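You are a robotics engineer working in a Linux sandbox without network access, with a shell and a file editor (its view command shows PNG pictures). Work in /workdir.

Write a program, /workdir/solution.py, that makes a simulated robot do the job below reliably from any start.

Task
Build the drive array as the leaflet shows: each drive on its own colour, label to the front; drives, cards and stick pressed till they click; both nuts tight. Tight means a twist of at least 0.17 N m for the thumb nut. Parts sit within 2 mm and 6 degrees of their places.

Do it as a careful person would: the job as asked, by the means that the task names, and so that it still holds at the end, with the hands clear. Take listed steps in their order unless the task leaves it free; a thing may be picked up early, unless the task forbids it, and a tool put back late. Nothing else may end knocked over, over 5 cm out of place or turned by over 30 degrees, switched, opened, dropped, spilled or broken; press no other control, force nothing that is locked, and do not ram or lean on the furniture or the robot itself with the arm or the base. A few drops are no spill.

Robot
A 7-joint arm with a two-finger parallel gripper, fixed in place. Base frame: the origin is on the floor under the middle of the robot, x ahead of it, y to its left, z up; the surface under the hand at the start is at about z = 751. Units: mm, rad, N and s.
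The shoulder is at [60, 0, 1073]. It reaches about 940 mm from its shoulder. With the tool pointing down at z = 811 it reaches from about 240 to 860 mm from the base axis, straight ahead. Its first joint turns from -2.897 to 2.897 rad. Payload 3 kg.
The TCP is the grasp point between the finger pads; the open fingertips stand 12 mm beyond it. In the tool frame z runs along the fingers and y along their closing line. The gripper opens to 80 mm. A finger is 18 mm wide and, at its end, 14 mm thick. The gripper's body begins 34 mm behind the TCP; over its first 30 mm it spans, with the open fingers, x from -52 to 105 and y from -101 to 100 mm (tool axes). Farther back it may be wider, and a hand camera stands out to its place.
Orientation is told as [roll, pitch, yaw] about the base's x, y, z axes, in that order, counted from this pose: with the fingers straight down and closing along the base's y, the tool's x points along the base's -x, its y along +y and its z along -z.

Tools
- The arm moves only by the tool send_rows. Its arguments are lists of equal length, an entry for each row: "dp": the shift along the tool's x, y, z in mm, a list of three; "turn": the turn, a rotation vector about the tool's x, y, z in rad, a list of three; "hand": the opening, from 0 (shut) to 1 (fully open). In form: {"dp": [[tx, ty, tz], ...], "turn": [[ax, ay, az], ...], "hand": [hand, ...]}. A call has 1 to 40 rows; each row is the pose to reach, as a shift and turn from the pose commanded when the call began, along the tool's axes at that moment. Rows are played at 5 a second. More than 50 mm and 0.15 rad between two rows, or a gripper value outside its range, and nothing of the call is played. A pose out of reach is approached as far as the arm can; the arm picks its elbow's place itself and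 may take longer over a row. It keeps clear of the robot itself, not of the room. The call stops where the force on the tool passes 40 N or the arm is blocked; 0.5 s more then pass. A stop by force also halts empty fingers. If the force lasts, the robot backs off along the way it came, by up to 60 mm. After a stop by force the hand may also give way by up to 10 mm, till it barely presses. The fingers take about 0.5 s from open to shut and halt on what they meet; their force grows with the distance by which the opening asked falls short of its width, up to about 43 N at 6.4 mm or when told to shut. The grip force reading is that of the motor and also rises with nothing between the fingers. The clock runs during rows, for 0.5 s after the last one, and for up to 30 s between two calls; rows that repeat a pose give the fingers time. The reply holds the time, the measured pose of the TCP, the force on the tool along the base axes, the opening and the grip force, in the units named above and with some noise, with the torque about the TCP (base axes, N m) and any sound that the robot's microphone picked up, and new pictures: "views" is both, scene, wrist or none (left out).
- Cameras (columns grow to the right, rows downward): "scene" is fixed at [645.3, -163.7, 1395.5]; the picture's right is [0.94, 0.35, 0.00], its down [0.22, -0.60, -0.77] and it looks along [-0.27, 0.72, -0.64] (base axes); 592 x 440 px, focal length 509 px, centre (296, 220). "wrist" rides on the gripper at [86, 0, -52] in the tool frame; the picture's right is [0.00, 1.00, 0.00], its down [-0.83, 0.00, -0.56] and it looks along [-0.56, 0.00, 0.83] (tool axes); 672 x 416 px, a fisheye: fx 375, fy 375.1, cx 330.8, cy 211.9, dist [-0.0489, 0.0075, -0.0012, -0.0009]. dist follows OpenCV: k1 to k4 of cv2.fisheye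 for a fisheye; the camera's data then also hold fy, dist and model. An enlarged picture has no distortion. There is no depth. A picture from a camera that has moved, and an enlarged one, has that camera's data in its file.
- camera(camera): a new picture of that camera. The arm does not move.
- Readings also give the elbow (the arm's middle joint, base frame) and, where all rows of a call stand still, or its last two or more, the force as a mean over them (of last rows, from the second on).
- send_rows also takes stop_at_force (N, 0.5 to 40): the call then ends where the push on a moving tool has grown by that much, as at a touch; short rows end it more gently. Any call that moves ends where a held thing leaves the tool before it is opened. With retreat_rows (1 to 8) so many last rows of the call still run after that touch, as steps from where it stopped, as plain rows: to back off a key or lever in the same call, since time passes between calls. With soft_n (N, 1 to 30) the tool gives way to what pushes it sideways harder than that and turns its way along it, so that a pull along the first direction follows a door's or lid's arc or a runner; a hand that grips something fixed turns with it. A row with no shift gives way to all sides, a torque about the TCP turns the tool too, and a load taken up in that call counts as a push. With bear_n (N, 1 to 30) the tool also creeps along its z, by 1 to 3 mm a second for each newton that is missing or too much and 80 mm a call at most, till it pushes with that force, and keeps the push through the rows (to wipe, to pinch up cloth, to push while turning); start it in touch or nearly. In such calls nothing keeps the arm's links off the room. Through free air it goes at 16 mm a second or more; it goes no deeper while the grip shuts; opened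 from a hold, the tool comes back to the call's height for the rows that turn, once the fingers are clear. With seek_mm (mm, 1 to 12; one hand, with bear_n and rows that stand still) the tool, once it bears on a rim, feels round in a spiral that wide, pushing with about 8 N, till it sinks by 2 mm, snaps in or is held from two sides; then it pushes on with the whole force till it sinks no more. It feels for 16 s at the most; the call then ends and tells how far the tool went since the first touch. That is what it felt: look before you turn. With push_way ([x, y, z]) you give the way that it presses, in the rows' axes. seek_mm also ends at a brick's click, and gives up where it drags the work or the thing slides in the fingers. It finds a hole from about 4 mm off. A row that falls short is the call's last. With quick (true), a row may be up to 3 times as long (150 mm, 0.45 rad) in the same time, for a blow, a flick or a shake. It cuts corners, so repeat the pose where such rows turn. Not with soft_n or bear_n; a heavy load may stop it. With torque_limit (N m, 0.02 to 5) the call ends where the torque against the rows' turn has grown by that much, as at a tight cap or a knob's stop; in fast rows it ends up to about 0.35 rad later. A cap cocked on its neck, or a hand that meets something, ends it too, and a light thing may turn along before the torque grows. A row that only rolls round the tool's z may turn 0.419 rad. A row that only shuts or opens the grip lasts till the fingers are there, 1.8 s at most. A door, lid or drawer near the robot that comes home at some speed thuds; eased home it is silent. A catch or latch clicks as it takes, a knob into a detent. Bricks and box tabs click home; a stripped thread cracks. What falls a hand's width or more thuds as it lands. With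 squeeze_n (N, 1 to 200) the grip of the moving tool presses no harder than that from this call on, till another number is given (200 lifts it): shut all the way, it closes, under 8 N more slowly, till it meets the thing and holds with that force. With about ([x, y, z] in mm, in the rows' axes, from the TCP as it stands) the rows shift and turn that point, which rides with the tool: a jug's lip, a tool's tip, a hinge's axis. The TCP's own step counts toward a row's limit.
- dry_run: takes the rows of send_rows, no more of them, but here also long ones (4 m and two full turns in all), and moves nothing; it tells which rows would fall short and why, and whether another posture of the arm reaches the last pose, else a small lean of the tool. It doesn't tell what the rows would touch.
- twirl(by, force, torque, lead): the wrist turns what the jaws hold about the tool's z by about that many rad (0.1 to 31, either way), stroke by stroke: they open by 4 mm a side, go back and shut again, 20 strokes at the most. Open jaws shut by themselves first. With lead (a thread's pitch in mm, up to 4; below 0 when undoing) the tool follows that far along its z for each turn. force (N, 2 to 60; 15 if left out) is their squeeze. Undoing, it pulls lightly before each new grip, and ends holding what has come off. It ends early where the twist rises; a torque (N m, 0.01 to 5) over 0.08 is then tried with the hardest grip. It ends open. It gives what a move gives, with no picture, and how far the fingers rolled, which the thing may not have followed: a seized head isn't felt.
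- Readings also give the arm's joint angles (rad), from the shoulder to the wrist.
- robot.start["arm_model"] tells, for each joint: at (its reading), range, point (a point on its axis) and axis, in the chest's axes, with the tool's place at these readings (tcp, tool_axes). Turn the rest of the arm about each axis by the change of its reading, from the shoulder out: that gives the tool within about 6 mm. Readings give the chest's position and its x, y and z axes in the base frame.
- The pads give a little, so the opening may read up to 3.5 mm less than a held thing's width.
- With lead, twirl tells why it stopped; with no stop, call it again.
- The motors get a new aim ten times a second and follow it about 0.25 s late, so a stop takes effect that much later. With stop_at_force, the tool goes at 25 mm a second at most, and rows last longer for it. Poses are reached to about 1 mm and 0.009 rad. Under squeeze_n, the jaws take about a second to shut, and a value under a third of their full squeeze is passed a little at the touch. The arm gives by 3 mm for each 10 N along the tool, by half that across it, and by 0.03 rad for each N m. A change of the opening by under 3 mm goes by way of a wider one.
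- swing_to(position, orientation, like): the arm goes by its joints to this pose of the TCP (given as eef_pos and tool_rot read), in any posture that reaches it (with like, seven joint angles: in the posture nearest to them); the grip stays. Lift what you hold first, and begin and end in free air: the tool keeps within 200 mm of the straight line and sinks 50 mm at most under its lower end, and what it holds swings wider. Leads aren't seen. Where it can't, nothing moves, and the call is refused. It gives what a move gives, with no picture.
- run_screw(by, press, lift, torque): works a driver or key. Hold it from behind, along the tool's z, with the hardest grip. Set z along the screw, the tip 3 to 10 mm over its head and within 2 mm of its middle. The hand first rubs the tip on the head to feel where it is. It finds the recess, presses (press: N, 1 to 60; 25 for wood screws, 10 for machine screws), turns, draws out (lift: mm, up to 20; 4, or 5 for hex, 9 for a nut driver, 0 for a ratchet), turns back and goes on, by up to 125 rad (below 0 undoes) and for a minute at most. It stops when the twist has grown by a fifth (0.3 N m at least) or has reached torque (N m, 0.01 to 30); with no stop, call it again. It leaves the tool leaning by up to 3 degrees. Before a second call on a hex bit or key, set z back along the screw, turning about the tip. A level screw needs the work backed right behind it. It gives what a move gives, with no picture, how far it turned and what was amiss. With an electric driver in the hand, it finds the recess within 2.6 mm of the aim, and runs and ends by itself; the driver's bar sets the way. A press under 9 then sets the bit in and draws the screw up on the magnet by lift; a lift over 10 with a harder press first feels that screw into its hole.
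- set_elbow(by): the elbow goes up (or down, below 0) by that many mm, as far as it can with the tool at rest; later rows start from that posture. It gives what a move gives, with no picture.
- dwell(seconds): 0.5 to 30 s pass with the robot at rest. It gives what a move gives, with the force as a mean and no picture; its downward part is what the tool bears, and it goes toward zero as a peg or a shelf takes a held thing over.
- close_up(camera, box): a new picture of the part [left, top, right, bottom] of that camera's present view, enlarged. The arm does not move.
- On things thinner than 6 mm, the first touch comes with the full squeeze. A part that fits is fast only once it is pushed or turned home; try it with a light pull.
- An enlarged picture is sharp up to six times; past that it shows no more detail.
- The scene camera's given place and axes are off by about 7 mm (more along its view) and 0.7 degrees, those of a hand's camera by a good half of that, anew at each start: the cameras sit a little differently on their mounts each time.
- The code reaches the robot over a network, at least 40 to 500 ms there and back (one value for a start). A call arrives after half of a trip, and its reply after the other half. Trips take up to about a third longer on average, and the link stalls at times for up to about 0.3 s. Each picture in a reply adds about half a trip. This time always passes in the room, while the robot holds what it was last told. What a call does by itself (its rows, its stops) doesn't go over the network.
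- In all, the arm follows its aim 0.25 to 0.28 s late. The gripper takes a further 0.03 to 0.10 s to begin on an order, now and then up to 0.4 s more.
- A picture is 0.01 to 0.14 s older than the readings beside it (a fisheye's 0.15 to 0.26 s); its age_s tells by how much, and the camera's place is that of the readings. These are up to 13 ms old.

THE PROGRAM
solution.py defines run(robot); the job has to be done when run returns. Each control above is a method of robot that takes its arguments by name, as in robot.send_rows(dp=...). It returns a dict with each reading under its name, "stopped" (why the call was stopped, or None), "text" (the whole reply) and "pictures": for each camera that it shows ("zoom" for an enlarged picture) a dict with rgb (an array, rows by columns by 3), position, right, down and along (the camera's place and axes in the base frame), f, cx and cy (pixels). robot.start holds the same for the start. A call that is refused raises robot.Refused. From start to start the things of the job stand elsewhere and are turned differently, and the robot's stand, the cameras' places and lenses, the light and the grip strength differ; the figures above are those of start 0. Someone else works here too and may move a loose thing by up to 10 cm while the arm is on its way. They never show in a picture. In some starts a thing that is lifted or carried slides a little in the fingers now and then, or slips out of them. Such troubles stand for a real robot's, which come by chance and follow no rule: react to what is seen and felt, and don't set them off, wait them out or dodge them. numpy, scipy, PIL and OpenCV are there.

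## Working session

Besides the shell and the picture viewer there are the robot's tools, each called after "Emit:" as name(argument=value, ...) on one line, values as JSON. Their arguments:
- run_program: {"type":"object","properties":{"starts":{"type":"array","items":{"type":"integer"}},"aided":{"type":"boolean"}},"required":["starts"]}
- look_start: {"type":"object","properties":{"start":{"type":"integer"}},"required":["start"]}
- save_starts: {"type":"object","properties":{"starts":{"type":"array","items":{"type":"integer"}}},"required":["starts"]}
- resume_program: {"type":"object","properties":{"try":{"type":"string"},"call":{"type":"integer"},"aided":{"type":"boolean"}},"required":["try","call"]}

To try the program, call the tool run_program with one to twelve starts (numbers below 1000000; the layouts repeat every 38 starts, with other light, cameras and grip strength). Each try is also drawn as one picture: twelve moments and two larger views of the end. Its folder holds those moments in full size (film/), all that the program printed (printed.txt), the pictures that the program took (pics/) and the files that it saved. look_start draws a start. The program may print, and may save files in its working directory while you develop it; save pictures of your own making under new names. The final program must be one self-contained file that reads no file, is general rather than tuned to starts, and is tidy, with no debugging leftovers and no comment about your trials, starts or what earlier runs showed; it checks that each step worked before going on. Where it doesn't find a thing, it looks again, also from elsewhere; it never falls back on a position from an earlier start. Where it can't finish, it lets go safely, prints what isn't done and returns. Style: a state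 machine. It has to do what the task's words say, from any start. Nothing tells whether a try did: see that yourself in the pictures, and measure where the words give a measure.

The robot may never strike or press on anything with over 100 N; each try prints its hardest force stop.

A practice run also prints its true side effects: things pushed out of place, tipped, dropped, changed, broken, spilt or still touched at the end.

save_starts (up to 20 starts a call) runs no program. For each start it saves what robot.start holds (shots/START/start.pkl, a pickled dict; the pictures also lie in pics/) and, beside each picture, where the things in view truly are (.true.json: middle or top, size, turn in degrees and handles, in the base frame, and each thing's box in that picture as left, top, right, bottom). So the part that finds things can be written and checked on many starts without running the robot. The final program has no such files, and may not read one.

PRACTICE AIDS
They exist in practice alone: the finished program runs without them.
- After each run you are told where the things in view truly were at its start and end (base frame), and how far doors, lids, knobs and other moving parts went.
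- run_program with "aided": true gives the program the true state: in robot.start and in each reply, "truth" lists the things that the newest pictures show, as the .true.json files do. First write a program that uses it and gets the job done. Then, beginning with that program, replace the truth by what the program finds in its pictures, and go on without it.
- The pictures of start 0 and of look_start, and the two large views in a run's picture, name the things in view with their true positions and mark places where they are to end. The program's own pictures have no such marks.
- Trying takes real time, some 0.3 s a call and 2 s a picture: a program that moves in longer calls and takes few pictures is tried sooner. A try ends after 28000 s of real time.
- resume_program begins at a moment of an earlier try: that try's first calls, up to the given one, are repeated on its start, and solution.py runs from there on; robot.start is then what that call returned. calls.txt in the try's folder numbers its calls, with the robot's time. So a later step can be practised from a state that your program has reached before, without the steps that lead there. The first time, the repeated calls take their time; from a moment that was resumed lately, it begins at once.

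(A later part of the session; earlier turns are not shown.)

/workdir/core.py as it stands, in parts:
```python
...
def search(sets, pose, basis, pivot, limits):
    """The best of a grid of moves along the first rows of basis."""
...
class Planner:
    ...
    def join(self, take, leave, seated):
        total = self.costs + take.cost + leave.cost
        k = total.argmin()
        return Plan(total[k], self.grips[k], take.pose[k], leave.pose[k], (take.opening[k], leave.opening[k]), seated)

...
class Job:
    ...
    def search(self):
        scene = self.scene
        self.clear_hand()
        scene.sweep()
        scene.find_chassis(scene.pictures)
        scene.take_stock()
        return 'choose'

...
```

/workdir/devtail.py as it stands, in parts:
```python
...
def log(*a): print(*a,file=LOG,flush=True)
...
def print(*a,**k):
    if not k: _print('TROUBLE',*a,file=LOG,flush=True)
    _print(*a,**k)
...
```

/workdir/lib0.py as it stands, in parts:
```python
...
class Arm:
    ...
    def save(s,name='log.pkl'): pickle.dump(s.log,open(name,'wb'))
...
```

```bash
cd /workdir && cat devtail.py dev.sh build.sh sn.py ev.sh seg.sh lg.sh showfit.py ed.py; ls runs | tail -20; ls runs/029_start2 | head -50
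```

```text
# ---- development wrapper
import pickle, time, os, traceback
np.set_printoptions(precision=2, suppress=True, linewidth=220)
import sys,types
_M=types.ModuleType('core'); sys.modules['core']=_M
for _c in (Solid,Model,Plan,Grip): _c.__module__='core'; setattr(_M,_c.__name__,_c)
LOG=open('log.txt','w'); T0=time.time()
def log(*a): print(*a,file=LOG,flush=True)
def brief(T): return '%s r%s'%(T[:3,3].round(1),np.degrees(rotvec(T[:3,:3])).round(1))
class Spy:
    def __init__(s,robot,n=0): s.r=robot; s.n=n; s.start=robot.start; s.Refused=robot.Refused; s.job=None; s.pics=0; s.inhand=None
    def __getattr__(s,name):
        def call(**kw):
            try: r=getattr(s.r,name)(**kw)
            except s.Refused as e: log('    REFUSED',name,str(e)[:200]); s.n+=1; raise
            s.n+=1
            if 'truth' in r and s.job: watch(s,r)
            if 'eef_pos' not in r: s.pics+=1; return r
            extra=[l for l in r['text'].split('\n') if l.split(':')[0] not in ('t','eef_pos','tool_rot','contact_force','wrist_torque','opening','grip_force','joint angles','elbow','chest position','chest axes','mean force','mean torque') and not l.startswith('joints allow')]
            extra=['STOP' if l.startswith('stopped in row') and 'as much as was asked' in l else l for l in extra]
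            opts={k:(np.round(v,2).tolist()) for k,v in kw.items() if k not in('dp','turn','hand','like','orientation','position')}
            j=s.job; rel=''
            T=j and shifted(frame(r['eef_pos'],Rotation.from_euler('xyz',r['tool_rot']).as_matrix()@TOOL_DOWN),j.arm.bias)
            if j and j.held is not None and j.state in('insert','park'): rel='rel '+brief(inverse(j.goal)@T@j.held)
            elif j and j.state in('press','tighten'): rel='tcp '+str(apply(inverse(j.goal),T[:3,3]).round(1))+(' left %.1f'%(T[2,3]-j.target[2,3]) if j.state=='press' else ' q%s'%np.round(r['joint angles'],1) if name=='twirl' else '')
            extra=[l for l in extra if not l.startswith('stops so far')]
            if extra or rel or (j and j.state=='pick' and kw.get('dp') and not np.any(kw['dp'])):
                log('    #%d %s'%(s.n,name[:5]),len(kw.get('dp',())),opts or '','t%.0f'%r['t'],'F',r.get('mean force',r['contact_force']),'Q',r.get('mean torque',r['wrist_torque']),'o',r['opening'],rel,' | '.join(extra)[:400])
            return r
        return call
SEEN=[]; KEY={'card':'controller'}
def watch(s,r):
    j=s.job; things=r['truth']; things=things.get('things',things) if isinstance(things,dict) else things
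    tool=frame(r['eef_pos'],Rotation.from_euler('xyz',r['tool_rot']).as_matrix()@TOOL_DOWN) if 'eef_pos' in r else j.arm.read
    for t in things:
        c=np.array(t['centre']); rel=apply(inverse(tool),c)
        if j.held is not None and KEY.get(j.part.kind,j.part.kind) in t['name'] and (j.part.kind!='drive' or j.part.colours[1] in t['name']) and np.linalg.norm(rel-apply(j.held,j.part.model.middle))<35:
            d=apply(inverse(tool@j.held),c)-j.part.model.middle; v=np.r_[d,t.get('tilt',0),np.degrees(wrapped(np.radians(t['yaw'])-yaw_of(tool@j.held),np.pi))]
            if getattr(s,'inhand',None) is None or s.inhand[0] is not j.held or np.abs(v-s.inhand[1]).max()>1.9: log('    HELD #%d'%s.n,j.state,t['name'],v.round(1)); s.inhand=(j.held,v)
            SEEN.append((t['name'],c,t['yaw'],t.get('tilt',0))); del SEEN[:-400]
        elif not any(n==t['name'] and np.linalg.norm(c-p)<2.5 and abs(wrapped(y-t['yaw'],360))<4 and abs(k-t.get('tilt',0))<4 for n,p,y,k in SEEN+FIRST):
            if any(n==t['name'] for n,*_ in FIRST) and s.n>32: log('    TRUTH #%d'%s.n,j.state,t['name'],c,t['yaw'],t.get('tilt'))
            FIRST.append((t['name'],c,t['yaw'],t.get('tilt',0)))
FIRST=[]
def packed(p): return dict({a:b for a,b in vars(p).items() if a not in('tone','rgb','past_robot')},jpg=cv2.imencode('.jpg',p.rgb,[1,95])[1])
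def unpacked(v):
    p=Picture.__new__(Picture); vars(p).update(v); p.rgb=cv2.imdecode(v['jpg'],1); return p
FITS=[]
def keep(tag,model,pictures,pose,f,more=''):
    name=next((n for n,m in MODELS.items() if m is model),'?')
    log('    fit',len(FITS),tag,name,'q%.2f'%f.quality,[len(e.points) for e in f.edges],'d',brief(inverse(pose)@f.pose),more,'s%.2f'%f.spread[:2].max())
    FITS.append(0); pickle.dump((name,[packed(p) for p in pictures],pose,f.pose),open('fit%03d.pkl'%(len(FITS)-1),'wb'))
_fit=fit; LAST=[]
def fit(pictures,model,pose,*a,**k):
    f=_fit(pictures,model,pose,*a,**k); LAST[:]=[pictures]
    if len(pictures)<=2 and model is MODELS['chassis'] and JOB and JOB[0].state!='orient': keep('',model,pictures,pose,f)
    return f
JOB=[]
_loose,_held,_seated=Scene.fit_loose,Scene.fit_held,Scene.fit_seated
def loose(s,part,pictures,pose,reach):
    f=_loose(s,part,pictures,pose,reach)
    if len(pictures)<=2: keep('loose',part.model,pictures,pose,f)
    return f
def held_(s,part,held):
    fits,tool=_held(s,part,held); b=max(fits,key=lambda f:f.quality)
    keep('held',part.model,LAST[0],tool@held,b,'nom q%.2f %s'%(fits[0].quality,(inverse(tool@held)@fits[0].pose)[:3,3].round(1))); return fits,tool
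def seated(s,part,seat,heights):
    fits=_seated(s,part,seat,heights); b=max(fits,key=lambda f:f.quality)
    keep('seated',part.model,LAST[0],seat,b,' '.join('%d'%(100*f.quality) for f in fits[:8])); return fits
Scene.fit_loose,Scene.fit_held,Scene.fit_seated=loose,held_,seated
def snapshot(job,spy):
    sc=job.scene; d=dict(n=spy.n,arm={k:v for k,v in vars(job.arm).items() if k not in('robot','chain')},
        job={k:v for k,v in vars(job).items() if k not in('robot','arm','scene','part')},mat=sc.room.mat,leaflet=sc.room.leaflet,part=sc.parts.index(job.part) if job.part else None,
        scene={k:v for k,v in vars(sc).items() if k not in('arm','eyes','parts','room','pictures')},eyes=dict(mounts=sc.eyes.mounts,casts=sc.eyes.casts),
        parts=[{k:v for k,v in vars(p).items() if k not in('model',)} for p in sc.parts])
    if not os.path.exists('snap0.pkl'): pickle.dump(dict(start=spy.start,pics=[packed(p) for p in sc.pictures]),open('snap0.pkl','wb'))
    pickle.dump(d,open('snap%d.pkl'%spy.n,'wb'))
def restore(robot,folder,n):
    z=pickle.load(open(folder+'/snap0.pkl','rb')); d=pickle.load(open(folder+'/snap%d.pkl'%n,'rb'))
    spy=Spy(robot,n); spy.start=z['start']; job=Job(spy); vars(job.arm).update(d['arm']); vars(job).update(d['job']); sc=job.scene; vars(sc).update(d['scene']); vars(sc.eyes).update(d['eyes'])
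    sc.room=Room(job.arm.chain,d['mat']); sc.room.leaflet=d['leaflet']; sc.pictures=[unpacked(v) for v in z['pics']]; order=[]
    for v in d['parts']:
        p=next(p for p in sc.parts if p.name==v['name']); vars(p).update({k:x for k,x in v.items() if k not in('entry','click','seats','weight','early')}); order.append(p)
    if d['part'] is not None: job.part=order[d['part']]
    return spy,job
RESUME=None; ONLY=None; HOOK=None; Job.PATIENCE=4
_print=print
def print(*a,**k):
    if not k: _print('TROUBLE',*a,file=LOG,flush=True)
    _print(*a,**k)
def run(robot):
    if RESUME: spy,job=restore(robot,*RESUME)
    else: spy=Spy(robot); job=Job(spy)
    spy.job=job; last=None; JOB[:]=[job]; skipped=0
    if HOOK and HOOK(job): return
    while job.state!='end':
        st=job.state
        if job.scene.room and st in('choose','locate','insert','tighten','examine','pick','check','press','search','lost','finish'): snapshot(job,spy)
        if st=='choose':
            if last in('survey','search'):
                if last=='survey': log('mount',job.scene.eyes.mounts,'chassis',brief(job.scene.chassis),'mat',brief(job.scene.room.mat))
                for p in job.scene.parts:
                    if not p.done: log('   at',p.name,None if p.pose is None else brief(p.pose),round(p.facing,2) or '')
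            if ONLY: job.scene.parts.sort(key=lambda p:not any(k in p.name for k in ONLY))
            if ONLY and all(p.done for p in job.scene.parts if any(k in p.name for k in ONLY)): break
        log('#%d pic%d %s %s (%.0fs)'%(spy.n,spy.pics,st,job.part.name if job.part and st=='locate' else '',time.time()-T0))
        try: job.step()
        except Exception: log(traceback.format_exc()); _print('CRASH',traceback.format_exc()[-400:]); break
        if st=='locate' and job.state=='pick':
            p=job.plan; h=p.grip.hold
            log('    plan %.1f w%.0f lean%.0f pad'%(p.cost,p.grip.width,np.degrees(lean_of(h))),apply(h,PAD).round(1),np.round(p.openings,1),p.seated,'z%.0f'%(p.end[2,3]-752),'turn%.0f'%np.degrees(angle_between(p.start,job.part.pose)) if job.part.turns==1 else '',round(job.part.facing,2) or '')
        if st=='give_up' and job.part and skipped<2:
            skipped+=1; job.part.done=True; job.part.seat=job.part.seats[0] if job.part.seat is None else job.part.seat; job.held=None; job.arm.holding=False; job.state='choose'; job.setbacks=0
        last=st
    _print('done',sum(p.done for p in job.scene.parts)-skipped,'real %.0fs'%(time.time()-T0))
#!/bin/bash
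# dev.sh [run_folder call] ["only list"]
cd /workdir; ./build.sh devtail.py
if [ -n "$1" ] && [ "$1" != "-" ]; then echo "RESUME=('/workdir/runs/$1',$2)" >> solution.py; fi
if [ -n "$3" ]; then echo "ONLY=$3" >> solution.py; fi
python3 -c "import ast;ast.parse(open('solution.py').read())"
#!/bin/bash
# build.sh [dev tail]
cd /workdir; cat src/*.py > core.py; cat core.py $1 > solution.py
from showfit import *
import glob,re
np.set_printoptions(precision=2,suppress=True,linewidth=200)
def unpacked(v):
    p=Picture.__new__(Picture); vars(p).update(v); p.rgb=cv2.imdecode(v['jpg'],1); return p
def snaps(run): return sorted(int(re.findall(r'snap(\d+)',f)[0]) for f in glob.glob('runs/%s/snap*.pkl'%run))[1:]
def snap(run,n=None):
    z=pickle.load(open('runs/%s/snap0.pkl'%run,'rb')); d=pickle.load(open('runs/%s/snap%d.pkl'%(run,n or snaps(run)[0]),'rb'))
    d['pics']=[unpacked(v) for v in z['pics']]; d['start']=z['start']
    d['scenepic']=Picture(z['start']['pictures']['scene'],np.eye(4),d['eyes']['mounts']['scene'],[])
    return d
def sheet(ims,w=3):
    while len(ims)%w: ims.append(ims[0]*0)
    Image.fromarray(np.vstack([np.hstack(ims[i:i+w]) for i in range(0,len(ims),w)])).save('tmp/v.png')
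class FakeRobot:
    def __init__(s,start): s.start=start
def job_at(run,n):
    d=snap(run,n); job=Job(FakeRobot(d['start'])); vars(job.arm).update(d['arm']); vars(job).update(d['job']); sc=job.scene; vars(sc).update(d['scene']); vars(sc.eyes).update(d['eyes'])
    sc.room=Room(job.arm.chain,d['mat']); sc.room.leaflet=d['leaflet']; sc.pictures=d['pics']; order=[]
    for v in d['parts']:
        p=next(p for p in sc.parts if p.name==v['name']); vars(p).update({k:x for k,x in v.items() if k not in('entry','click','seats','weight','early')}); order.append(p)
    if d['part'] is not None: job.part=order[d['part']]
    return job
def brief(T): return '%s r%s'%(T[:3,3].round(1),np.degrees(rotvec(T[:3,:3])).round(1))
#!/bin/bash
# ev.sh run pattern [before] [after] [nth]: log lines round an event
n=$(grep -n "$2" /workdir/runs/$1/log.txt | sed -n "${5:-1}p" | cut -d: -f1)
sed -n "$((n-${3:-8})),$((n+${4:-4}))p" /workdir/runs/$1/log.txt | sed -e "s/{'stop_at_force': \([0-9]*\)[0-9.]*}/<\1/" -e "s/{'bear_n': \([0-9.]*\)[^}]*}/seek\1/" -e 's/send_ //' -e 's/, / /g' -e 's/  */ /g' -e 's/\[ /[/g' -e 's/ \]/]/g' -e 's/ t[0-9]* F/ F/' -e 's/ pic[0-9]*//' -e 's/; the commanded pose.*//' -e 's/the tool went since the first touch/went/' | { [ -n "$Q" ] && cat || sed -e 's/Q \[[^]]*\] //'; } | grep -v '^   at\|^ at ' | cut -c1-${W:-150}
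#!/bin/bash
# seg.sh run from_call to_call
awk -v a=$2 -v b=$3 '{ if (match($0,/#[0-9]+/)) n=substr($0,RSTART+1,RLENGTH-1)+0; if (n>=a && n<=b) print }' /workdir/runs/$1/log.txt | sed -e "s/{'stop_at_force': \([0-9.]*\)}/<\1/" -e 's/send_ //' -e 's/, / /g' -e 's/  */ /g' -e 's/\[ /[/g' -e 's/ \]/]/g' -e 's/ sd \[.*//' -e 's/ t[0-9]* F/ F/' -e 's/ pic[0-9]*//' | { [ -n "$Q" ] && cat || sed -e 's/Q \[[^]]*\] //'; } | grep -v '^ #[0-9]* [0-9]* <5 F[^|]*o [0-9.]* $' | cut -c1-${W:-170}
#!/bin/bash
# lg.sh run [from] [to]
sed -e "s/{'stop_at_force': \([0-9.]*\)}/<\1/" -e 's/send_ //' -e 's/np.float64(\(-\?[0-9]*\.[0-9][0-9]\)[0-9]*)/\1/g' -e 's/, / /g' -e 's/  */ /g' -e 's/\[ /[/g' -e 's/ \]/]/g' /workdir/runs/$1/log.txt | sed -n "${2:-1},${3:-\$}p" | cut -c1-${W:-230}
import sys,pickle
from core import *
from PIL import Image
def load(run,n):
    name,pics,p0,p1=pickle.load(open('runs/%s/fit%03d.pkl'%(run,n),'rb'))[:4]
    out=[]
    for v in pics:
        p=Picture.__new__(Picture); vars(p).update(v); p.rgb=cv2.imdecode(v['jpg'],1); out.append(p)
    return name,out,p0,p1
def overlay(p,model,poses,size=448):
    im=np.uint8(255*(p.rgb/255.)**0.7).copy()
    for pose,col in zip(poses,[(0,255,255),(255,0,255),(255,255,0)]):
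        pts,sp=model.seen_edges(apply(inverse(pose),p.eye))
        ok=p.unhidden(apply(pose,pts))
        for a,b in zip(p.project(apply(pose,pts-sp*.25))[ok],p.project(apply(pose,pts+sp*.25))[ok]):
            if np.abs(a).max()<5000 and np.abs(b).max()<5000: cv2.line(im,tuple(np.int32(a*16)),tuple(np.int32(b*16)),col,1,cv2.LINE_AA,4)
    s=size/max(im.shape[:2]); im=cv2.resize(im,None,fx=s,fy=s,interpolation=cv2.INTER_AREA)
    o=np.zeros((size,size,3),np.uint8); o[:im.shape[0],:im.shape[1]]=im; return o
if __name__=='__main__':
    ims=[]; args=sys.argv[2:]; size=448
    if args[-1].startswith('s'): size=int(args.pop()[1:])
    for a in args:
        name,pics,p0,p1=load(sys.argv[1],int(a))
        for p in pics: ims.append(overlay(p,MODELS[name],[p0,p1],size))
    w=min(len(ims),max(1,1350//size))
    while len(ims)%w: ims.append(ims[0]*0)
    Image.fromarray(np.vstack([np.hstack(ims[i:i+w]) for i in range(0,len(ims),w)])).save('tmp/v.png')
def sub(path, old, new, count=1):
    path='/workdir/'+path; s=open(path).read(); assert old in s, (path, old); open(path,'w').write(s.replace(old,new,count))
def span(path, start, end, new):
    path='/workdir/'+path; s=open(path).read(); i=s.index(start); k=s.index(end,i) if end else len(s); open(path,'w').write(s[:i]+new+s[k:])
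J,A,S,P,R,V,M,F='src/70_job.py','src/40_arm.py','src/60_sight.py','src/55_parts.py','src/50_room.py','src/30_vision.py','src/20_models.py','src/35_finder.py'
025_start5
026_start21
026_start9
027_start16
027_start19
027_start21
027_start24
027_start28
027_start34
027_start35
027_start5
028_start30
029_start10
029_start16
029_start2
029_start21
029_start24
029_start30
029_start34
029_start7
calls.txt
film
film.png
fit000.pkl
fit001.pkl
fit002.pkl
fit003.pkl
fit004.pkl
fit005.pkl
fit006.pkl
fit007.pkl
fit008.pkl
fit009.pkl
fit010.pkl
fit011.pkl
fit012.pkl
fit013.pkl
fit014.pkl
fit015.pkl
fit016.pkl
fit017.pkl
fit018.pkl
fit019.pkl
fit020.pkl
fit021.pkl
fit022.pkl
fit023.pkl
fit024.pkl
fit025.pkl
fit026.pkl
fit027.pkl
fit028.pkl
fit029.pkl
fit030.pkl
fit031.pkl
fit032.pkl
fit033.pkl
fit034.pkl
fit035.pkl
fit036.pkl
fit037.pkl
fit038.pkl
fit039.pkl
fit040.pkl
fit041.pkl
fit042.pkl
fit043.pkl
fit044.pkl
fit045.pkl
fit046.pkl
```

```bash
cd /workdir && ./ev.sh 029_start2 "TROUBLE" 32 8 1; cat runs/029_start2/printed.txt | head -30
```

```text
#54 choose (225s)
#54 locate memory card (234s)
 fit 2 loose memory q0.95 [42] d [-2.7 1.6 -0.] r[0.2 0.1 1.1] s0.55
 fit 3 loose memory q0.67 [42 38] d [0.1 0.3 0.1] r[0.5 -0.3 0.3] s0.55
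 fit 4 loose memory q0.92 [38] d [0.9 -0.3 -0.] r[0.1 -0.3 0.7] s0.54
 plan 1.6 w68 lean0 pad [0. 0. 25.5] [80. 76.] True z14 
#61 pick (252s)
 #62 3 F [0.24 0.37 0.1] o 79.9 
 #63 8 F [-0.22 -0.01 0.17] o 79.9 
 #68 3 F [-0.06 -0.08 -0.08] o 66.9 
 #70 8 F [0.16 0.24 -0.2] o 66.9 
#70 carry (261s)
#72 examine (268s)
 fit 5 held memory q0.71 [47 40] d [5.2 0.3 2.1] r[0.5 -11. -0.4] nom q0.57 [1.8 -0.1 -0.2] s0.39
#75 align (274s)
 fit 6 chassis q0.99 [149] d [-0.2 -0.1 0.] r[-0. 0. -0.1] s0.12
#79 insert (285s)
 #80 2 <5 F [0.4 -0.9 0.3] o 66.9 rel [-1.1 0.2 18.6] r[-0.2 -0.2 -0.1] 
 #81 2 <5 F [0.1 -0.3 -0.9] o 66.9 rel [1.1 -0.2 12.5] r[-0.2 -0.2 -0.1] 
 #82 1 <5 F [-0.3 0.4 1.2] o 66.9 rel [-0. -0. 9.2] r[-0.2 -0.2 -0.1] 
 #83 9 <16 F [-0.1 -0.2 9.7] o 66.9 rel [0.7 -0.4 5.7] r[0. -0.2 -0.] 
 #84 3 seek10 F [-0.12 0.05 7.83] o 66.9 rel [2.1 2.2 -1.2] r[-0.4 -0.1 3.5] went: [-2.8 1.3 -7.2]
 #85 6 <16 F [-0.2 0.5 15.7] o 66.9 rel [2.8 1. -2.4] r[-0.4 -0.1 3.5] 
 #86 10 <30 F [-4.0 2.2 29.9] o 67.0 rel [4.5 1. -5.4] r[0. -0.4 3.5] 
 #87 6 <4 F [0.5 -1.1 0.9] o 66.9 rel [4.2 1.2 -5.] r[-0. -0.5 3.3] STOP
#87 release (311s)
#89 check (314s)
 fit 7 seated memory q0.29 [40 41] d [-0. 0. -1.5] r[0.2 -0.1 0.1] 29 11 7 8 s0.58
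TROUBLE memory card: it is not at its seat
#93 search (322s)
memory card: it is not at its seat
memory card: it was not found
memory card: it was not found
memory card: it was not found
memory card: it was not found
memory card: it was not found
Not done: memory card, red controller card, dust filter, orange stick, fan, first comb, second comb, first sleeve, second sleeve, green drive, blue drive, yellow drive, red drive, top plate, first thumb nut, second thumb nut
second sleeve: the hand has no room for it
second sleeve: the hand has no room for it
second sleeve: the hand has no room for it
second sleeve: the hand has no room for it
second sleeve: the hand has no room for it
Not done: second sleeve, green drive, blue drive, yellow drive, red drive, top plate, first thumb nut, second thumb nut
The drive array is built.
done 15 real 2350s
```

```bash
cd /workdir && python3 showfit.py 029_start2 4 5 7 s448
```

```text
(no output)
```

View /workdir/tmp/v.png

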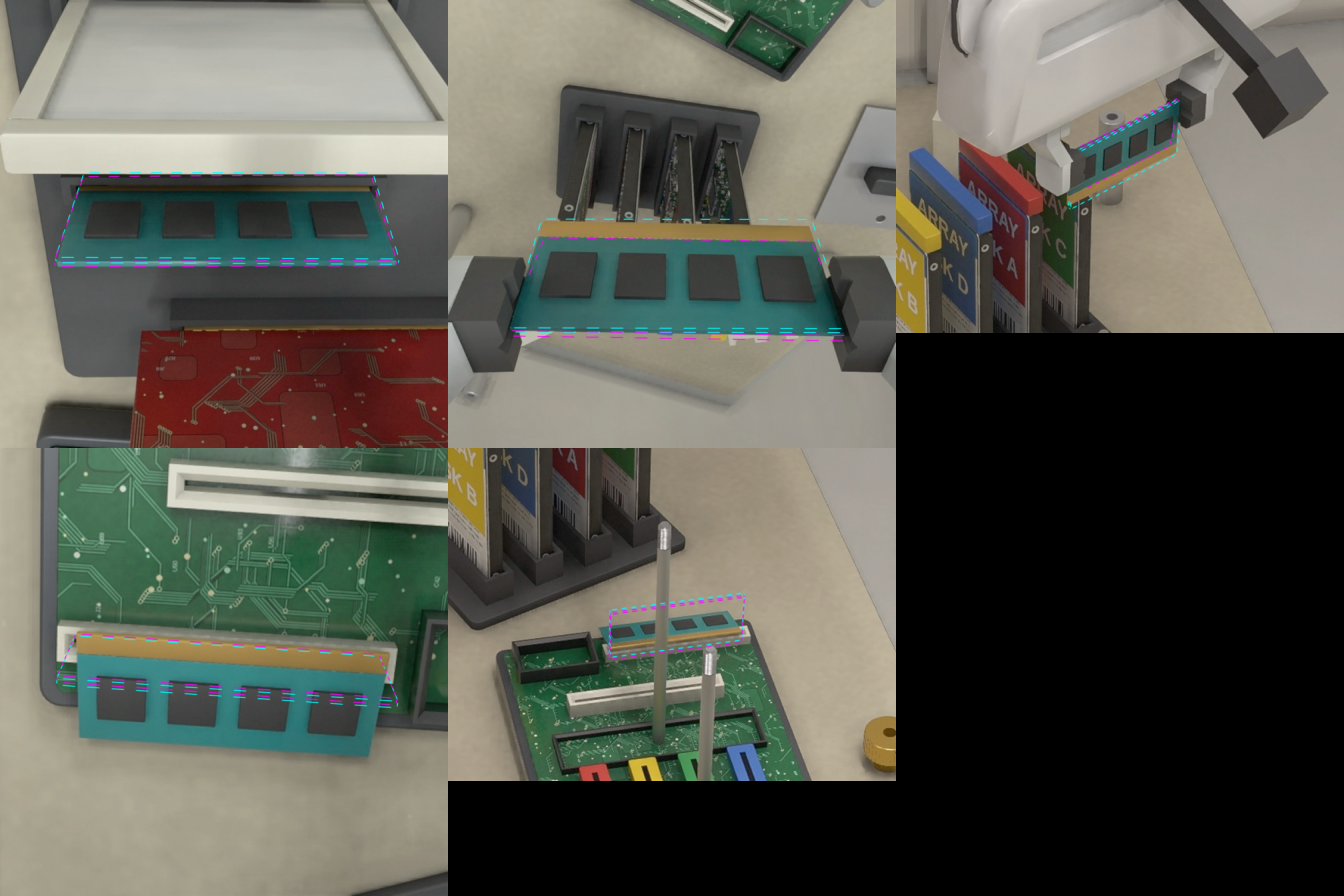

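```bash
cd /workdir && grep -n TROUBLE runs/029_start34/log.txt | head; W=170 ./ev.sh 029_start34 "TROUBLE blue" 42 12 1
```

```text
210:TROUBLE first comb: it has left the fingers
428:TROUBLE blue drive: the fingers caught on something
439:TROUBLE blue drive: it was not found
448:TROUBLE blue drive: it was not found
457:TROUBLE blue drive: it was not found
466:TROUBLE blue drive: it was not found
468:TROUBLE Not done: blue drive, yellow drive, red drive, top plate, first thumb nut, second thumb nut
553:TROUBLE top plate: it does not go in
566:TROUBLE top plate: it does not go in
579:TROUBLE top plate: it does not go in
 #542 2 <5 F [-0.5 -1.2 0.0] o 69.7 rel [0.1 -1.2 68.1] r[0.1 0. 0.] 
 #543 2 <5 F [-0.4 0.0 -1.9] o 69.7 rel [0.2 -0.2 62.5] r[0. 0. 0.] 
 #544 2 <5 F [-0.4 0.5 -1.0] o 69.7 rel [0.6 0.7 56.7] r[0.1 0. 0.] 
 #545 20 <15 F [0.2 0.7 -0.8] o 69.7 rel [0.8 0.7 36.] r[0.1 0. 0.] 
 #546 3 F [0.09 0.0 -0.96] o 69.7 rel [0.7 0.6 36.1] r[0. 0. 0.] 
 #547 7 <15 F [-0.5 0.1 -1.4] o 69.7 rel [-0. 0.4 15.9] r[0. 0. 0.] 
 #548 3 F [-0.15 0.18 -1.21] o 69.7 rel [-0.2 0.4 16.3] r[0. 0. 0.] 
 #549 3 <15 F [0.4 -0.5 -0.2] o 69.7 rel [-0.7 0.4 10.] r[0. 0. 0.] 
 #550 18 <16 F [0.3 0.3 0.6] o 69.7 rel [0.3 0.1 -0.1] r[0. 0. 0.] heard: snap | STOP
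#550 release (1312s)
#552 check (1315s)
 fit 75 seated drive q0.88 [70 67] d [0.4 -0.2 0.4] r[-0.1 -0. -0.1] 88 88 36 62 s0.26
#556 choose (1319s)
#556 locate blue drive (1319s)
 fit 76 loose drive q0.97 [93] d [0.4 -0.3 0.] r[-0.3 -0.6 -0.7] s0.70
 fit 77 loose drive q0.96 [93 60] d [0. -0.9 0.1] r[-0.4 -0.3 0.2] s0.55
 fit 78 loose drive q1.00 [60] d [0.1 0.1 -0.1] r[0.1 -0.2 0.2] s0.81
 plan 0.0 w70 lean0 pad [0. 0. 86.] [80. 77.8] True z20 turn0 1.0
#563 pick (1333s)
 #564 3 F [-0.03 -0.22 0.2] o 77.4 
 #565 8 F [0.14 0.06 -0.08] o 77.4 
 #570 3 F [-0.06 -0.46 -0.02] o 69.5 
 HELD #571k blue array drive [0.4 1.7 0.4 0. 0.8]
 #572 8 F [0.1 0.11 -0.97] o 69.5 
#572 carry (1340s)
 HELD #574 carry blue array drive [-0.1 1.6 -0.1 2. 0.3]
#574 examine (1347s)
 fit 79 held drive q0.63 [70 81] d [0.4 2.6 0.2] r[1.2 -0.2 0.] nom q0.63 [0.4 2.6 0.2] s0.19
#577 align (1354s)
 fit 80 chassis q0.98 [62] d [0.3 0.3 0.] r[-0. 0. 0.1] s0.07
#581 insert (1362s)
 #582 2 <5 F [1.1 -0.4 -1.7] o 69.5 rel [0.2 0.4 67.8] r[-0.1 0. -0.] 
 #583 2 <5 F [0.4 0.1 -0.6] o 69.5 rel [-0.1 -0.1 62.1] r[-0.1 0.1 -0.] 
 #584 1 <5 F [1.1 -0.1 -1.3] o 69.5 rel [1.1 0. 55.9] r[-0.1 0. 0.1] 
 #585 20 <16 F [-0.2 -0.2 0.8] o 69.5 rel [-0.7 0.6 54.2] r[-0.1 0.2 -0.] STOP
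 HELD #586 insert blue array drive [0.1 3.3 0.7 4. 0.]
 #586 3 seek10 F [0.97 0.44 6.99] o 69.4 rel [-3.6 1.3 53.3] r[-0.3 -0.4 2.3] went: [4.2 0.3 -0.5]
 #587 6 <4 F [-1.1 -0.3 0.0] o 69.4 rel [-5.7 3.1 53.3] r[-0.2 -0.2 2.] STOP
#587 release (1393s)
 HELD #588 release blue array drive [0.9 2.2 -1.6 5. 0.2]
 TRUTH #589 release blue array drive [330. 452. 878.] -154.0 10
 #589 2 <5 F [-0.6 -0.8 0.6] o 77.8 STOP
TROUBLE blue drive: the fingers caught on something
#589 recover (1397s)
 TRUTH #590 recover blue array drive [307. 454. 852.] -128.0 64
#590 search (1400s)
#612 choose (1425s)
TROUBLE blue drive: it was not found
#612 search (1425s)
```

```bash
cd /workdir && grep -n TROUBLE runs/029_start21/log.txt | head; W=170 ./ev.sh 029_start21 "TROUBLE green" 30 34 1
```

```text
334:TROUBLE second sleeve: it has left the fingers
404:TROUBLE green drive: it does not go in
421:TROUBLE green drive: it does not go in
443:TROUBLE green drive: it is not at its seat
497:TROUBLE green drive: it was not found
506:TROUBLE green drive: it was not found
515:TROUBLE green drive: it was not found
524:TROUBLE green drive: it was not found
533:TROUBLE green drive: it was not found
535:TROUBLE Not done: green drive, yellow drive, red drive, top plate, first thumb nut, second thumb nut
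#516 choose (1254s)
#516 locate green drive (1268s)
 fit 69 loose drive q0.99 [93] d [-0.1 0. -0.] r[0.2 0.2 -0.2] s0.70
 fit 70 loose drive q0.98 [93 90] d [-0. -0.5 -0.] r[-0.3 0. 0.3] s0.20
 fit 71 loose drive q0.97 [90] d [0.2 0.4 -0.2] r[0.3 -0.1 0.3] s0.22
 plan 1.8 w70 lean0 pad [0. 6.5 94.] [80. 77.8] True z20 turn0 0.74
#524 pick (1290s)
 #525 3 F [0.3 -0.03 0.2] o 80.1 
 #526 8 F [-0.05 -0.03 -0.09] o 80.1 
 #531 3 F [0.15 0.08 -0.09] o 69.3 
 HELD #532k green array drive [-0.4 0.7 -21.5 0. -0.4]
 #533 8 F [-0.05 0.11 -1.0] o 69.1 
#533 carry (1299s)
#535 examine (1306s)
 fit 72 held drive q0.84 [96] d [0. -1.9 -21.6] r[-1. -0. -0.] nom q0.65 [0. -0.7 0.1] s0.22
#538 align (1313s)
 HELD #539 align green array drive [0.5 1.8 -0.2 1. 0.5]
 fit 73 chassis q0.95 [143] d [1. -0.4 -0.] r[0. -0. -0.] s0.06
#543 insert (1321s)
 #544 2 <5 F [-0.8 0.0 -2.1] o 69.1 rel [-0.6 0.2 66.9] r[-0.2 0.1 0.2] 
 #545 2 <5 F [0.5 0.5 -1.5] o 69.1 rel [-0.5 -1.4 62.4] r[-0.2 0.1 0.2] 
 #546 2 <5 F [0.3 0.1 -1.5] o 69.1 rel [0.1 -0.2 57.6] r[-0.2 0.1 0.2] 
 HELD #547 insert green array drive [-0.3 2.7 2.6 3. 0.5]
 #547 20 <16 F [-1.1 0.1 0.6] o 69.1 rel [0.4 -2.6 51.3] r[-0.8 -0.1 0.2] STOP
 HELD #548 insert green array drive [-2.6 3.3 2.8 6. 0.6]
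 #548 3 seek10 F [0.51 0.04 6.79] o 69.2 rel [1.2 0.5 48.] r[0.1 2. 0.1] went: [-4.3 2.6 -3.4]
 HELD #549 insert green array drive [-2.7 5.3 3.9 7. 0.5]
 #549 20 <16 F [0.4 0.5 2.4] o 69.2 rel [1.3 -3. 46.] r[-0.5 2.5 0.3] STOP
 #550 3 seek10 F [-0.46 0.62 6.92] o 69.0 rel [1. -2.5 45.9] r[-0.7 3.2 0.3] went: [-1.3 -0.4 0.2]
 #551 6 <4 F [0.6 0.5 -1.8] o 69.0 rel [3.6 -1.7 54.8] r[-0.5 2.4 0.3] 
TROUBLE green drive: it does not go in
#551 carry (1377s)
 HELD #552 carry green array drive [-0.7 4.4 0.5 5. 0.5]
#553 examine (1380s)
 fit 74 chassis q0.00 [] d [0. -2.7 0.] r[0. -0. 1.] s99.00
 fit 75 chassis q0.71 [17] d [3.6 3.7 0.] r[-0. 0. 1.3] s0.46
 fit 76 held drive q0.69 [101] d [-0.4 -0.1 -2.2] r[1.8 0.1 0.] nom q0.67 [0.1 1.2 0.6] s0.30
#557 align (1387s)
 HELD #558 align green array drive [-0.8 3.7 0.2 4. -0.2]
 fit 77 chassis q0.71 [147] d [-2.1 3.2 0.] r[-0. 0. 0.1] s0.09
#561 insert (1396s)
 #562 2 <5 F [0.4 -0.2 -0.7] o 68.9 rel [0.4 -0.4 67.6] r[-0.1 0. 0.1] 
 #563 2 <5 F [0.1 1.6 -0.8] o 68.9 rel [-0.8 0.4 61.6] r[-0.1 0. 0.1] 
 #564 2 <5 F [-0.6 0.5 -1.3] o 68.9 rel [-0.4 -1.1 56.8] r[-0.1 0. 0.1] 
 #565 20 <16 F [-0.1 0.0 0.8] o 68.9 rel [-1.2 0.9 52.] r[0.3 0.1 0.1] STOP
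 #566 3 seek10 F [-0.7 0.1 6.89] o 68.9 rel [-0.9 -0.7 51.] r[0. 0.8 1.3] went: [0.9 -1.4 -0.8]
 #567 6 <4 F [0.6 0.3 -0.9] o 68.9 rel [1.8 -2.1 58.8] r[-0.2 -0.1 1.4] 
TROUBLE green drive: it does not go in
#567 carry (1424s)
#569 examine (1427s)
 fit 78 chassis q0.58 [34] d [1.9 -0.3 0.] r[0. -0. -0.4] s0.14
 fit 79 chassis q0.75 [22] d [4.2 5.1 0.] r[-0. 0. 0.9] s0.15
 fit 80 held drive q0.64 [96] d [0. 0.4 -4.5] r[0.4 -0.1 -0.] nom q0.61 [0.1 -0.8 0.9] s0.33
#573 align (1434s)
 HELD #574 align green array drive [-0.8 3.1 0. 4. 0.6]
 fit 81 chassis q0.76 [145] d [-2.2 -0.3 0.] r[0. -0. -0.4] s0.09
#577 insert (1442s)
 #578 2 <5 F [0.2 0.5 -0.3] o 68.9 rel [0.5 0. 67.4] r[0.1 0.2 0.3] 
 #579 1 <5 F [0.0 0.1 -0.5] o 68.9 rel [0.8 -0. 62.3] r[0.1 0.2 0.3] 
 #580 2 <5 F [0.4 -0.2 -1.6] o 68.9 rel [-0.5 -0.2 57.3] r[0.1 0.2 0.3] 
 #581 20 <16 F [-0.3 1.1 0.5] o 68.9 rel [-1. 1. 52.8] r[0.1 -0. 0.3] STOP
 #582 3 seek10 F [-1.01 0.28 6.91] o 68.9 rel [0.1 1.8 51.8] r[0.3 1.3 1.9] went: [2.9 -0.6 -0.8]
 #583 6 <4 F [-2.2 1.9 -0.7] o 68.9 rel [1.5 -0.1 52.5] r[-0.1 1. 1.9] STOP
#583 release (1476s)
 TRUTH #584 release long sleeve [377. 396. 855.] 89.0 0
```

```bash
cd /workdir && for r in 16 24 34 21; do echo == $r; W=220 ./ev.sh 029_start$r "left the fingers" 9 4 1; done; echo == 10; W=220 ./ev.sh 029_start10 "left the fingers" 9 4 1;  W=220 ./ev.sh 029_start10 "left the fingers" 9 4 2; grep -h "HELD" runs/029_start{10,16,24,34,21,30,7,2}/log.txt | awk '{print}' | grep -v insert | python3 -c "
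import sys,re
for l in sys.stdin:
    v=[float(x) for x in re.findall(r'\[(.*)\]',l)[0].split()]
    if abs(v[2])>3: print(l.strip())"
```

```text
== 16
#109 pick (358s)
 #110 3 F [-0.04 -0.12 -0.1] o 32.1 
 #111 8 F [0.03 0.19 0.11] o 32.1 
 #116 3 F [0.12 0.05 0.44] o 17.5 
 HELD #117k purple cache battery [0.3 0.6 0.4 0. 0.1]
 #118 8 F [-0.06 0.04 -0.51] o 17.5 
#118 carry (367s)
 TRUTH #119 carry purple cache battery [430. 273. 769.] -80.0 90
 #119 11 <8 F [0.7 0.0 0.1] o 0.0 stopped in row 5: the held thing left the tool
TROUBLE purple battery: it has left the fingers
#119 lost (370s)
#120 search (371s)
== 24
#346 pick (875s)
 #347 3 F [0.1 0.15 -0.06] o 33.9 
 #348 8 F [0.15 0.14 0.13] o 33.9 
 #353 3 F [-0.08 0.18 0.16] o 19.7 
 HELD #354k guide comb [2.4 5.9 -23. 1. 0.5]
 #355 8 F [-0.41 0.16 2.41] o 19.1 
#355 carry (884s)
 TRUTH #356 carry guide comb [141. 690. 800.] 42.0 90
 #356 11 <8 F [0.1 0.6 -0.4] o 0.2 heard: thud | stopped in row 11: the held thing left the tool
TROUBLE second comb: it has left the fingers
#356 lost (888s)
#357 search (889s)
== 34
#291 pick (757s)
 #292 3 F [0.08 0.06 -0.04] o 33.6 
 #293 8 F [0.13 -0.08 0.02] o 33.6 
 #298 3 F [0.59 -0.09 1.35] o 19.9 
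 HELD #299k guide comb [2.7 -1.8 -8.5 0. 0.3]
 #300 8 F [-0.07 -0.05 -1.08] o 19.7 
#300 carry (765s)
 TRUTH #302 carry guide comb [222. 615. 782.] 143.0 0
 #302 swing 0 F [1.9 -0.5 0.1] o 0.1 heard: thud | stopped: the held thing left the tool
TROUBLE first comb: it has left the fingers
#302 lost (772s)
#303 search (772s)
== 21
#446 pick (1121s)
 #447 3 F [-0.07 0.17 0.15] o 29.7 
 #448 8 F [0.0 0.18 0.04] o 29.7 
 #453 3 F [0.03 0.17 0.09] o 14.0 
 HELD #454k long sleeve [-0.3 -0.2 0.5 1. -78.]
 #455 8 F [-0.01 -0.03 -0.01] o 13.9 
#455 carry (1130s)
 TRUTH #456 carry long sleeve [131. 828. 780.] 151.0 0
 #456 11 <8 F [0.3 0.0 -0.2] o 0.0 heard: thud
TROUBLE second sleeve: it has left the fingers
#456 lost (1136s)
 #457 5 F [-0.28 -0.08 0.12] o 0.0 stopped in row 1: the held thing left the tool
#457 search (1136s)
== 10
 plan 0.8 w14 lean0 pad [0. 0. 15.] [28. 22.] True z131 
#621 pick (1590s)
 #622 3 F [0.0 0.18 0.15] o 27.8 
 #623 8 F [-0.04 0.03 0.0] o 27.8 
 #628 3 F [0.28 -0.03 0.35] o 13.8 
 HELD #629k top plate [-0.6 -0.5 0.7 0. 0.4]
 #630 8 F [0.09 -0.1 -1.41] o 13.8 
#630 carry (1600s)
 #631 11 <8 F [0.4 0.1 -0.2] o 0.0 stopped in row 3: the held thing left the tool
TROUBLE top plate: it has left the fingers
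#631 lost (1601s)
#632 search (1602s)
#759 pick (2041s)
 #760 3 F [0.1 0.16 0.12] o 37.8 
 #761 8 F [-0.21 -0.05 -0.17] o 37.8 
 #766 3 F [0.06 -0.07 0.0] o 23.5 
 HELD #767k thumb nut [-0.1 0.2 0.7 0. -4.2]
 #768 8 F [-0.07 -0.09 -0.46] o 23.5 
#768 carry (2050s)
 TRUTH #769 carry thumb nut [411. 528. 762.] -79.0 0
 #769 11 <8 F [1.0 0.1 -0.3] o 0.0 stopped in row 5: the held thing left the tool
TROUBLE second thumb nut: it has left the fingers
#769 lost (2052s)
#770 search (2052s)
#792 choose (2081s)
HELD #125 release purple cache battery [-0.2  0.1 -4.5  0.   0. ]
HELD #320 release guide comb [  2.2  -0.5 -28.7   0.   -0.6]
HELD #398 release guide comb [  3.    0.9 -27.8   0.   -0.1]
HELD #439 release guide comb [  0.4   1.6 -13.8   0.    0.7]
HELD #333 release guide comb [ 1.3  0.2 -8.2  0.   0.4]
HELD #354 pick guide comb [  2.4   5.9 -23.    1.    0.5]
HELD #122 release purple cache battery [ 0.9  1.  -5.8  0.  -0.8]
HELD #299 pick guide comb [ 2.7 -1.8 -8.5  0.   0.3]
HELD #357 release guide comb [  1.8   1.1 -19.7   0.    0.5]
HELD #487 pick long sleeve [ -0.5  -1.5 -15.2   1.   22.4]
HELD #946 align thumb nut [  0.1   0.1 -29.6   0.   79.4]
HELD #947 align thumb nut [  0.1  -0.  -29.6   0.   79.4]
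HELD #948 align thumb nut [  0.1  -0.  -29.6   0.   79.4]
HELD #959 align thumb nut [ -0.9   4.9 -29.1   0.   78.5]
HELD #960 align thumb nut [ -0.9   5.  -29.1   0.   78.5]
HELD #961 align thumb nut [ -0.9   5.  -29.1   0.   78.5]
HELD #972 align thumb nut [  0.1   6.3 -29.4   0.   77.1]
HELD #973 align thumb nut [  0.1   6.3 -29.5   0.   77.1]
HELD #974 align thumb nut [  0.1   6.3 -29.5   0.   77.1]
HELD #396 release guide comb [  2.8  -0.4 -23.    0.    0.7]
HELD #532 pick green array drive [ -0.4   0.7 -21.5   0.   -0.4]
HELD #584 release green array drive [  4.9   2.3 -26.3  49.    3. ]
HELD #896 pick top plate [-0.5 -0.2 -3.3  0.   0.4]
HELD #325 release guide comb [  2.1   0.3 -14.9   0.    0.2]
HELD #121 release purple cache battery [ 1.2 -0.1 -4.1  0.   0.4]
HELD #355 release guide comb [  2.   -1.4 -18.5   0.   -0. ]
HELD #425 release guide comb [  0.9   1.2 -24.    0.    4.2]
HELD #431 release guide comb [  2.8   1.7 -27.    0.   -0.5]
HELD #471 release guide comb [  1.9  -0.6 -21.8   0.   -0.1]
```

```bash
cd /workdir && for r in 16 24 34 21; do echo == $r; W=220 ./ev.sh 029_start$r "left the fingers" 14 0 1 | grep plan; done; echo; python3 - <<'E'
import re,glob,collections
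for d in sorted(glob.glob('runs/029_*')):
    part=None; out=[]
    for l in open(d+'/log.txt'):
        m=re.search(r' locate (.*?) \(',l)
        if m: part=m.group(1).split()[-1][:4]
        m=re.search(r'plan (\S+) w(\d+) lean(\d+) pad \[(.*?)\]',l)
        if m: out.append('%s w%s l%s z%.0f'%(part,m.group(2),m.group(3),float(m.group(4).split()[2])))
        if 'left the fingers' in l: out[-1]+=' DROP'
        m=re.search(r'HELD #\d+ (pick|carry|examine|align) .*\[(.*)\]',l)
        if m and abs(float(m.group(2).split()[2]))>2.5 and 'SL' not in out[-1]: out[-1]+=' SL'+m.group(2).split()[2]
    print(d[-7:],', '.join(out))
E
```

```text
== 16
 plan 0.9 w18 lean7 pad [0. 0. 25.5] [31.8 25.8] True z14 
== 24
 plan 2.1 w20 lean21 pad [2.3 44. 44.] [34. 28.] True z14 turn0 
== 34
 plan 2.9 w20 lean7 pad [2.3 -33. 44.] [34. 25.5] True z34 turn0 
== 21
 plan 0.8 w15 lean28 pad [0. 0. 41.] [29. 23.] True z74 

start10 card w68 l7 z22, batt w34 l14 z40, card w2 l0 z63, filt w60 l0 z36, stic w8 l0 z31, fan w60 l21 z44, comb w20 l7 z44, comb w20 l14 z44, slee w15 l0 z41, slee w15 l0 z41, driv w70 l0 z94, driv w70 l0 z86, driv w70 l0 z94, driv w70 l0 z86, plat w14 l0 z15 DROP, plat w14 l0 z15, nut w24 l14 z16, nut w24 l14 z16 DROP, nut w24 l14 z16
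start16 card w68 l7 z22, batt w18 l7 z26 DROP, card w2 l14 z40, filt w60 l0 z36, stic w8 l0 z31, fan w60 l14 z44, comb w20 l0 z44, comb w20 l14 z44, slee w15 l14 z41, slee w15 l7 z41, driv w70 l0 z94, driv w70 l0 z86, driv w70 l0 z94, driv w70 l0 z86, plat w14 l0 z15, nut w24 l14 z16, nut w24 l14 z16
_start2 card w68 l0 z26, batt w34 l7 z26, card w2 l14 z40, filt w60 l0 z36, stic w8 l0 z31, fan w60 l7 z36, comb w20 l14 z56, comb w20 l0 z44, slee w15 l21 z41, driv w70 l0 z94, driv w70 l0 z86, driv w70 l0 z94, driv w70 l0 z86, plat w14 l0 z15, nut w24 l14 z16, nut w24 l0 z12
start21 card w68 l0 z22, batt w18 l7 z26, card w2 l0 z40, filt w60 l0 z36, stic w8 l0 z31, fan w60 l21 z52, comb w20 l7 z36, comb w20 l21 z52, comb w20 l0 z44, slee w15 l0 z41, slee w15 l28 z41 DROP, slee w15 l28 z41, driv w70 l0 z94 SL-21.5, driv w70 l0 z86, driv w10 l0 z86, driv w70 l0 z86, plat w14 l0 z15 SL-3.3, nut w24 l7 z12
start24 card w68 l0 z22, batt w18 l14 z26, card w2 l14 z40, filt w60 l0 z36, stic w8 l0 z31, fan w60 l7 z36, comb w20 l36 z59, comb w20 l21 z44 SL-23. DROP, slee w15 l0 z41, slee w15 l0 z41, driv w70 l0 z94, driv w70 l0 z86, driv w70 l0 z94, driv w70 l0 z86, plat w14 l0 z15, nut w24 l14 z16, nut w24 l0 z12
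start30 card w68 l7 z22, batt w18 l14 z26, card w2 l14 z40, filt w60 l0 z44, stic w8 l0 z31, fan w60 l7 z36, comb w20 l7 z44, comb w20 l36 z44, comb w20 l21 z36, slee w15 l0 z41, slee w15 l7 z41, driv w70 l0 z94, driv w70 l0 z86, driv w70 l0 z94, driv w70 l0 z86, plat w14 l0 z15, nut w24 l0 z12, nut w24 l14 z16
start34 card w68 l7 z22, batt w18 l14 z26, card w2 l14 z40, filt w60 l0 z36, stic w18 l7 z23, fan w60 l7 z36, comb w20 l7 z44 SL-8.5 DROP, comb w20 l7 z44, comb w20 l14 z36, comb w20 l21 z52, slee w15 l7 z41, slee w15 l7 z41 SL-15.2, driv w70 l0 z94, driv w70 l0 z86, driv w70 l0 z94, driv w70 l0 z86, plat w14 l0 z15, nut w24 l7 z12, nut w24 l14 z16 SL-29.6
_start7 card w68 l0 z22, batt w34 l14 z40, card w2 l0 z40, filt w60 l0 z36, stic w8 l0 z31, fan w60 l14 z36, comb w20 l7 z44, comb w20 l7 z44, comb w20 l0 z36, comb w20 l7 z44, slee w15 l14 z41, slee w15 l0 z41, driv w70 l0 z94, driv w70 l0 z86, driv w70 l0 z94, driv w70 l0 z86, plat w14 l14 z18, nut w24 l14 z16, nut w24 l14 z16
```

```bash
cd /workdir && sed -n '1,3p;116,121p' runs/029_start16/calls.txt | cut -c1-260; ls runs/029_start16 | grep -v 'fit\|snap'; ls runs/029_start16/pics | head -5; grep -n "top plate\|nut" runs/029_start*/log.txt | grep -i "trouble" | head -20
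```

```text
1 1.1 s send_rows
2 1.4 s camera
3 1.9 s camera
116 253.9 s send_rows
117 255.8 s send_rows
118 258.1 s send_rows
119 261.6 s send_rows
120 263.4 s send_rows
121 267.4 s send_rows
calls.txt
film
film.png
log.txt
pics
printed.txt
solution.py
000_scene.json
000_scene.png
000_wrist.json
000_wrist.png
002_wrist.json
runs/029_start10/log.txt:462:TROUBLE top plate: it has left the fingers
runs/029_start10/log.txt:561:TROUBLE second thumb nut: it has left the fingers
runs/029_start10/log.txt:571:TROUBLE second thumb nut: it is not where it was
runs/029_start10/log.txt:576:TROUBLE second thumb nut: the hand has no room for it
runs/029_start16/log.txt:153:TROUBLE Not done: purple battery, red controller card, dust filter, orange stick, fan, first comb, second comb, first sleeve, second sleeve, green drive, blue drive, yellow drive, red drive, top plate, first thumb nut, second thumb nut
runs/029_start2/log.txt:175:TROUBLE Not done: memory card, red controller card, dust filter, orange stick, fan, first comb, second comb, first sleeve, second sleeve, green drive, blue drive, yellow drive, red drive, top plate, first thumb nut, second thumb nut
runs/029_start2/log.txt:439:TROUBLE Not done: second sleeve, green drive, blue drive, yellow drive, red drive, top plate, first thumb nut, second thumb nut
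runs/029_start21/log.txt:535:TROUBLE Not done: green drive, yellow drive, red drive, top plate, first thumb nut, second thumb nut
runs/029_start21/log.txt:660:TROUBLE top plate: the chassis is not where it was
runs/029_start21/log.txt:679:TROUBLE top plate: it does not go in
runs/029_start21/log.txt:698:TROUBLE top plate: it does not go in
runs/029_start21/log.txt:714:TROUBLE top plate: it does not go in
runs/029_start21/log.txt:730:TROUBLE top plate: it does not go in
runs/029_start21/log.txt:733:TROUBLE Not done: top plate, first thumb nut, second thumb nut
runs/029_start21/log.txt:755:TROUBLE first thumb nut: the chassis is not where it was
runs/029_start21/log.txt:767:TROUBLE first thumb nut: the chassis is not where it was
runs/029_start21/log.txt:779:TROUBLE first thumb nut: the chassis is not where it was
runs/029_start21/log.txt:819:TROUBLE first thumb nut: it has not come tight
runs/029_start21/log.txt:830:TROUBLE first thumb nut: it has not come tight
runs/029_start21/log.txt:832:TROUBLE Not done: first thumb nut, second thumb nut
```

```bash
cd /workdir && python3 showfit.py 029_start21 72 76 s600 && cp tmp/v.png tmp/v1.png && python3 showfit.py 029_start34 79 s600 && python3 -c "
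from PIL import Image
a=Image.open('tmp/v1.png'); b=Image.open('tmp/v.png'); c=Image.new('RGB',(1200,1200)); c.paste(a.crop((0,0,1200,600)),(0,0)); c.paste(b,(0,600)); c.save('tmp/v.png')"
```

```text
(no output)
```

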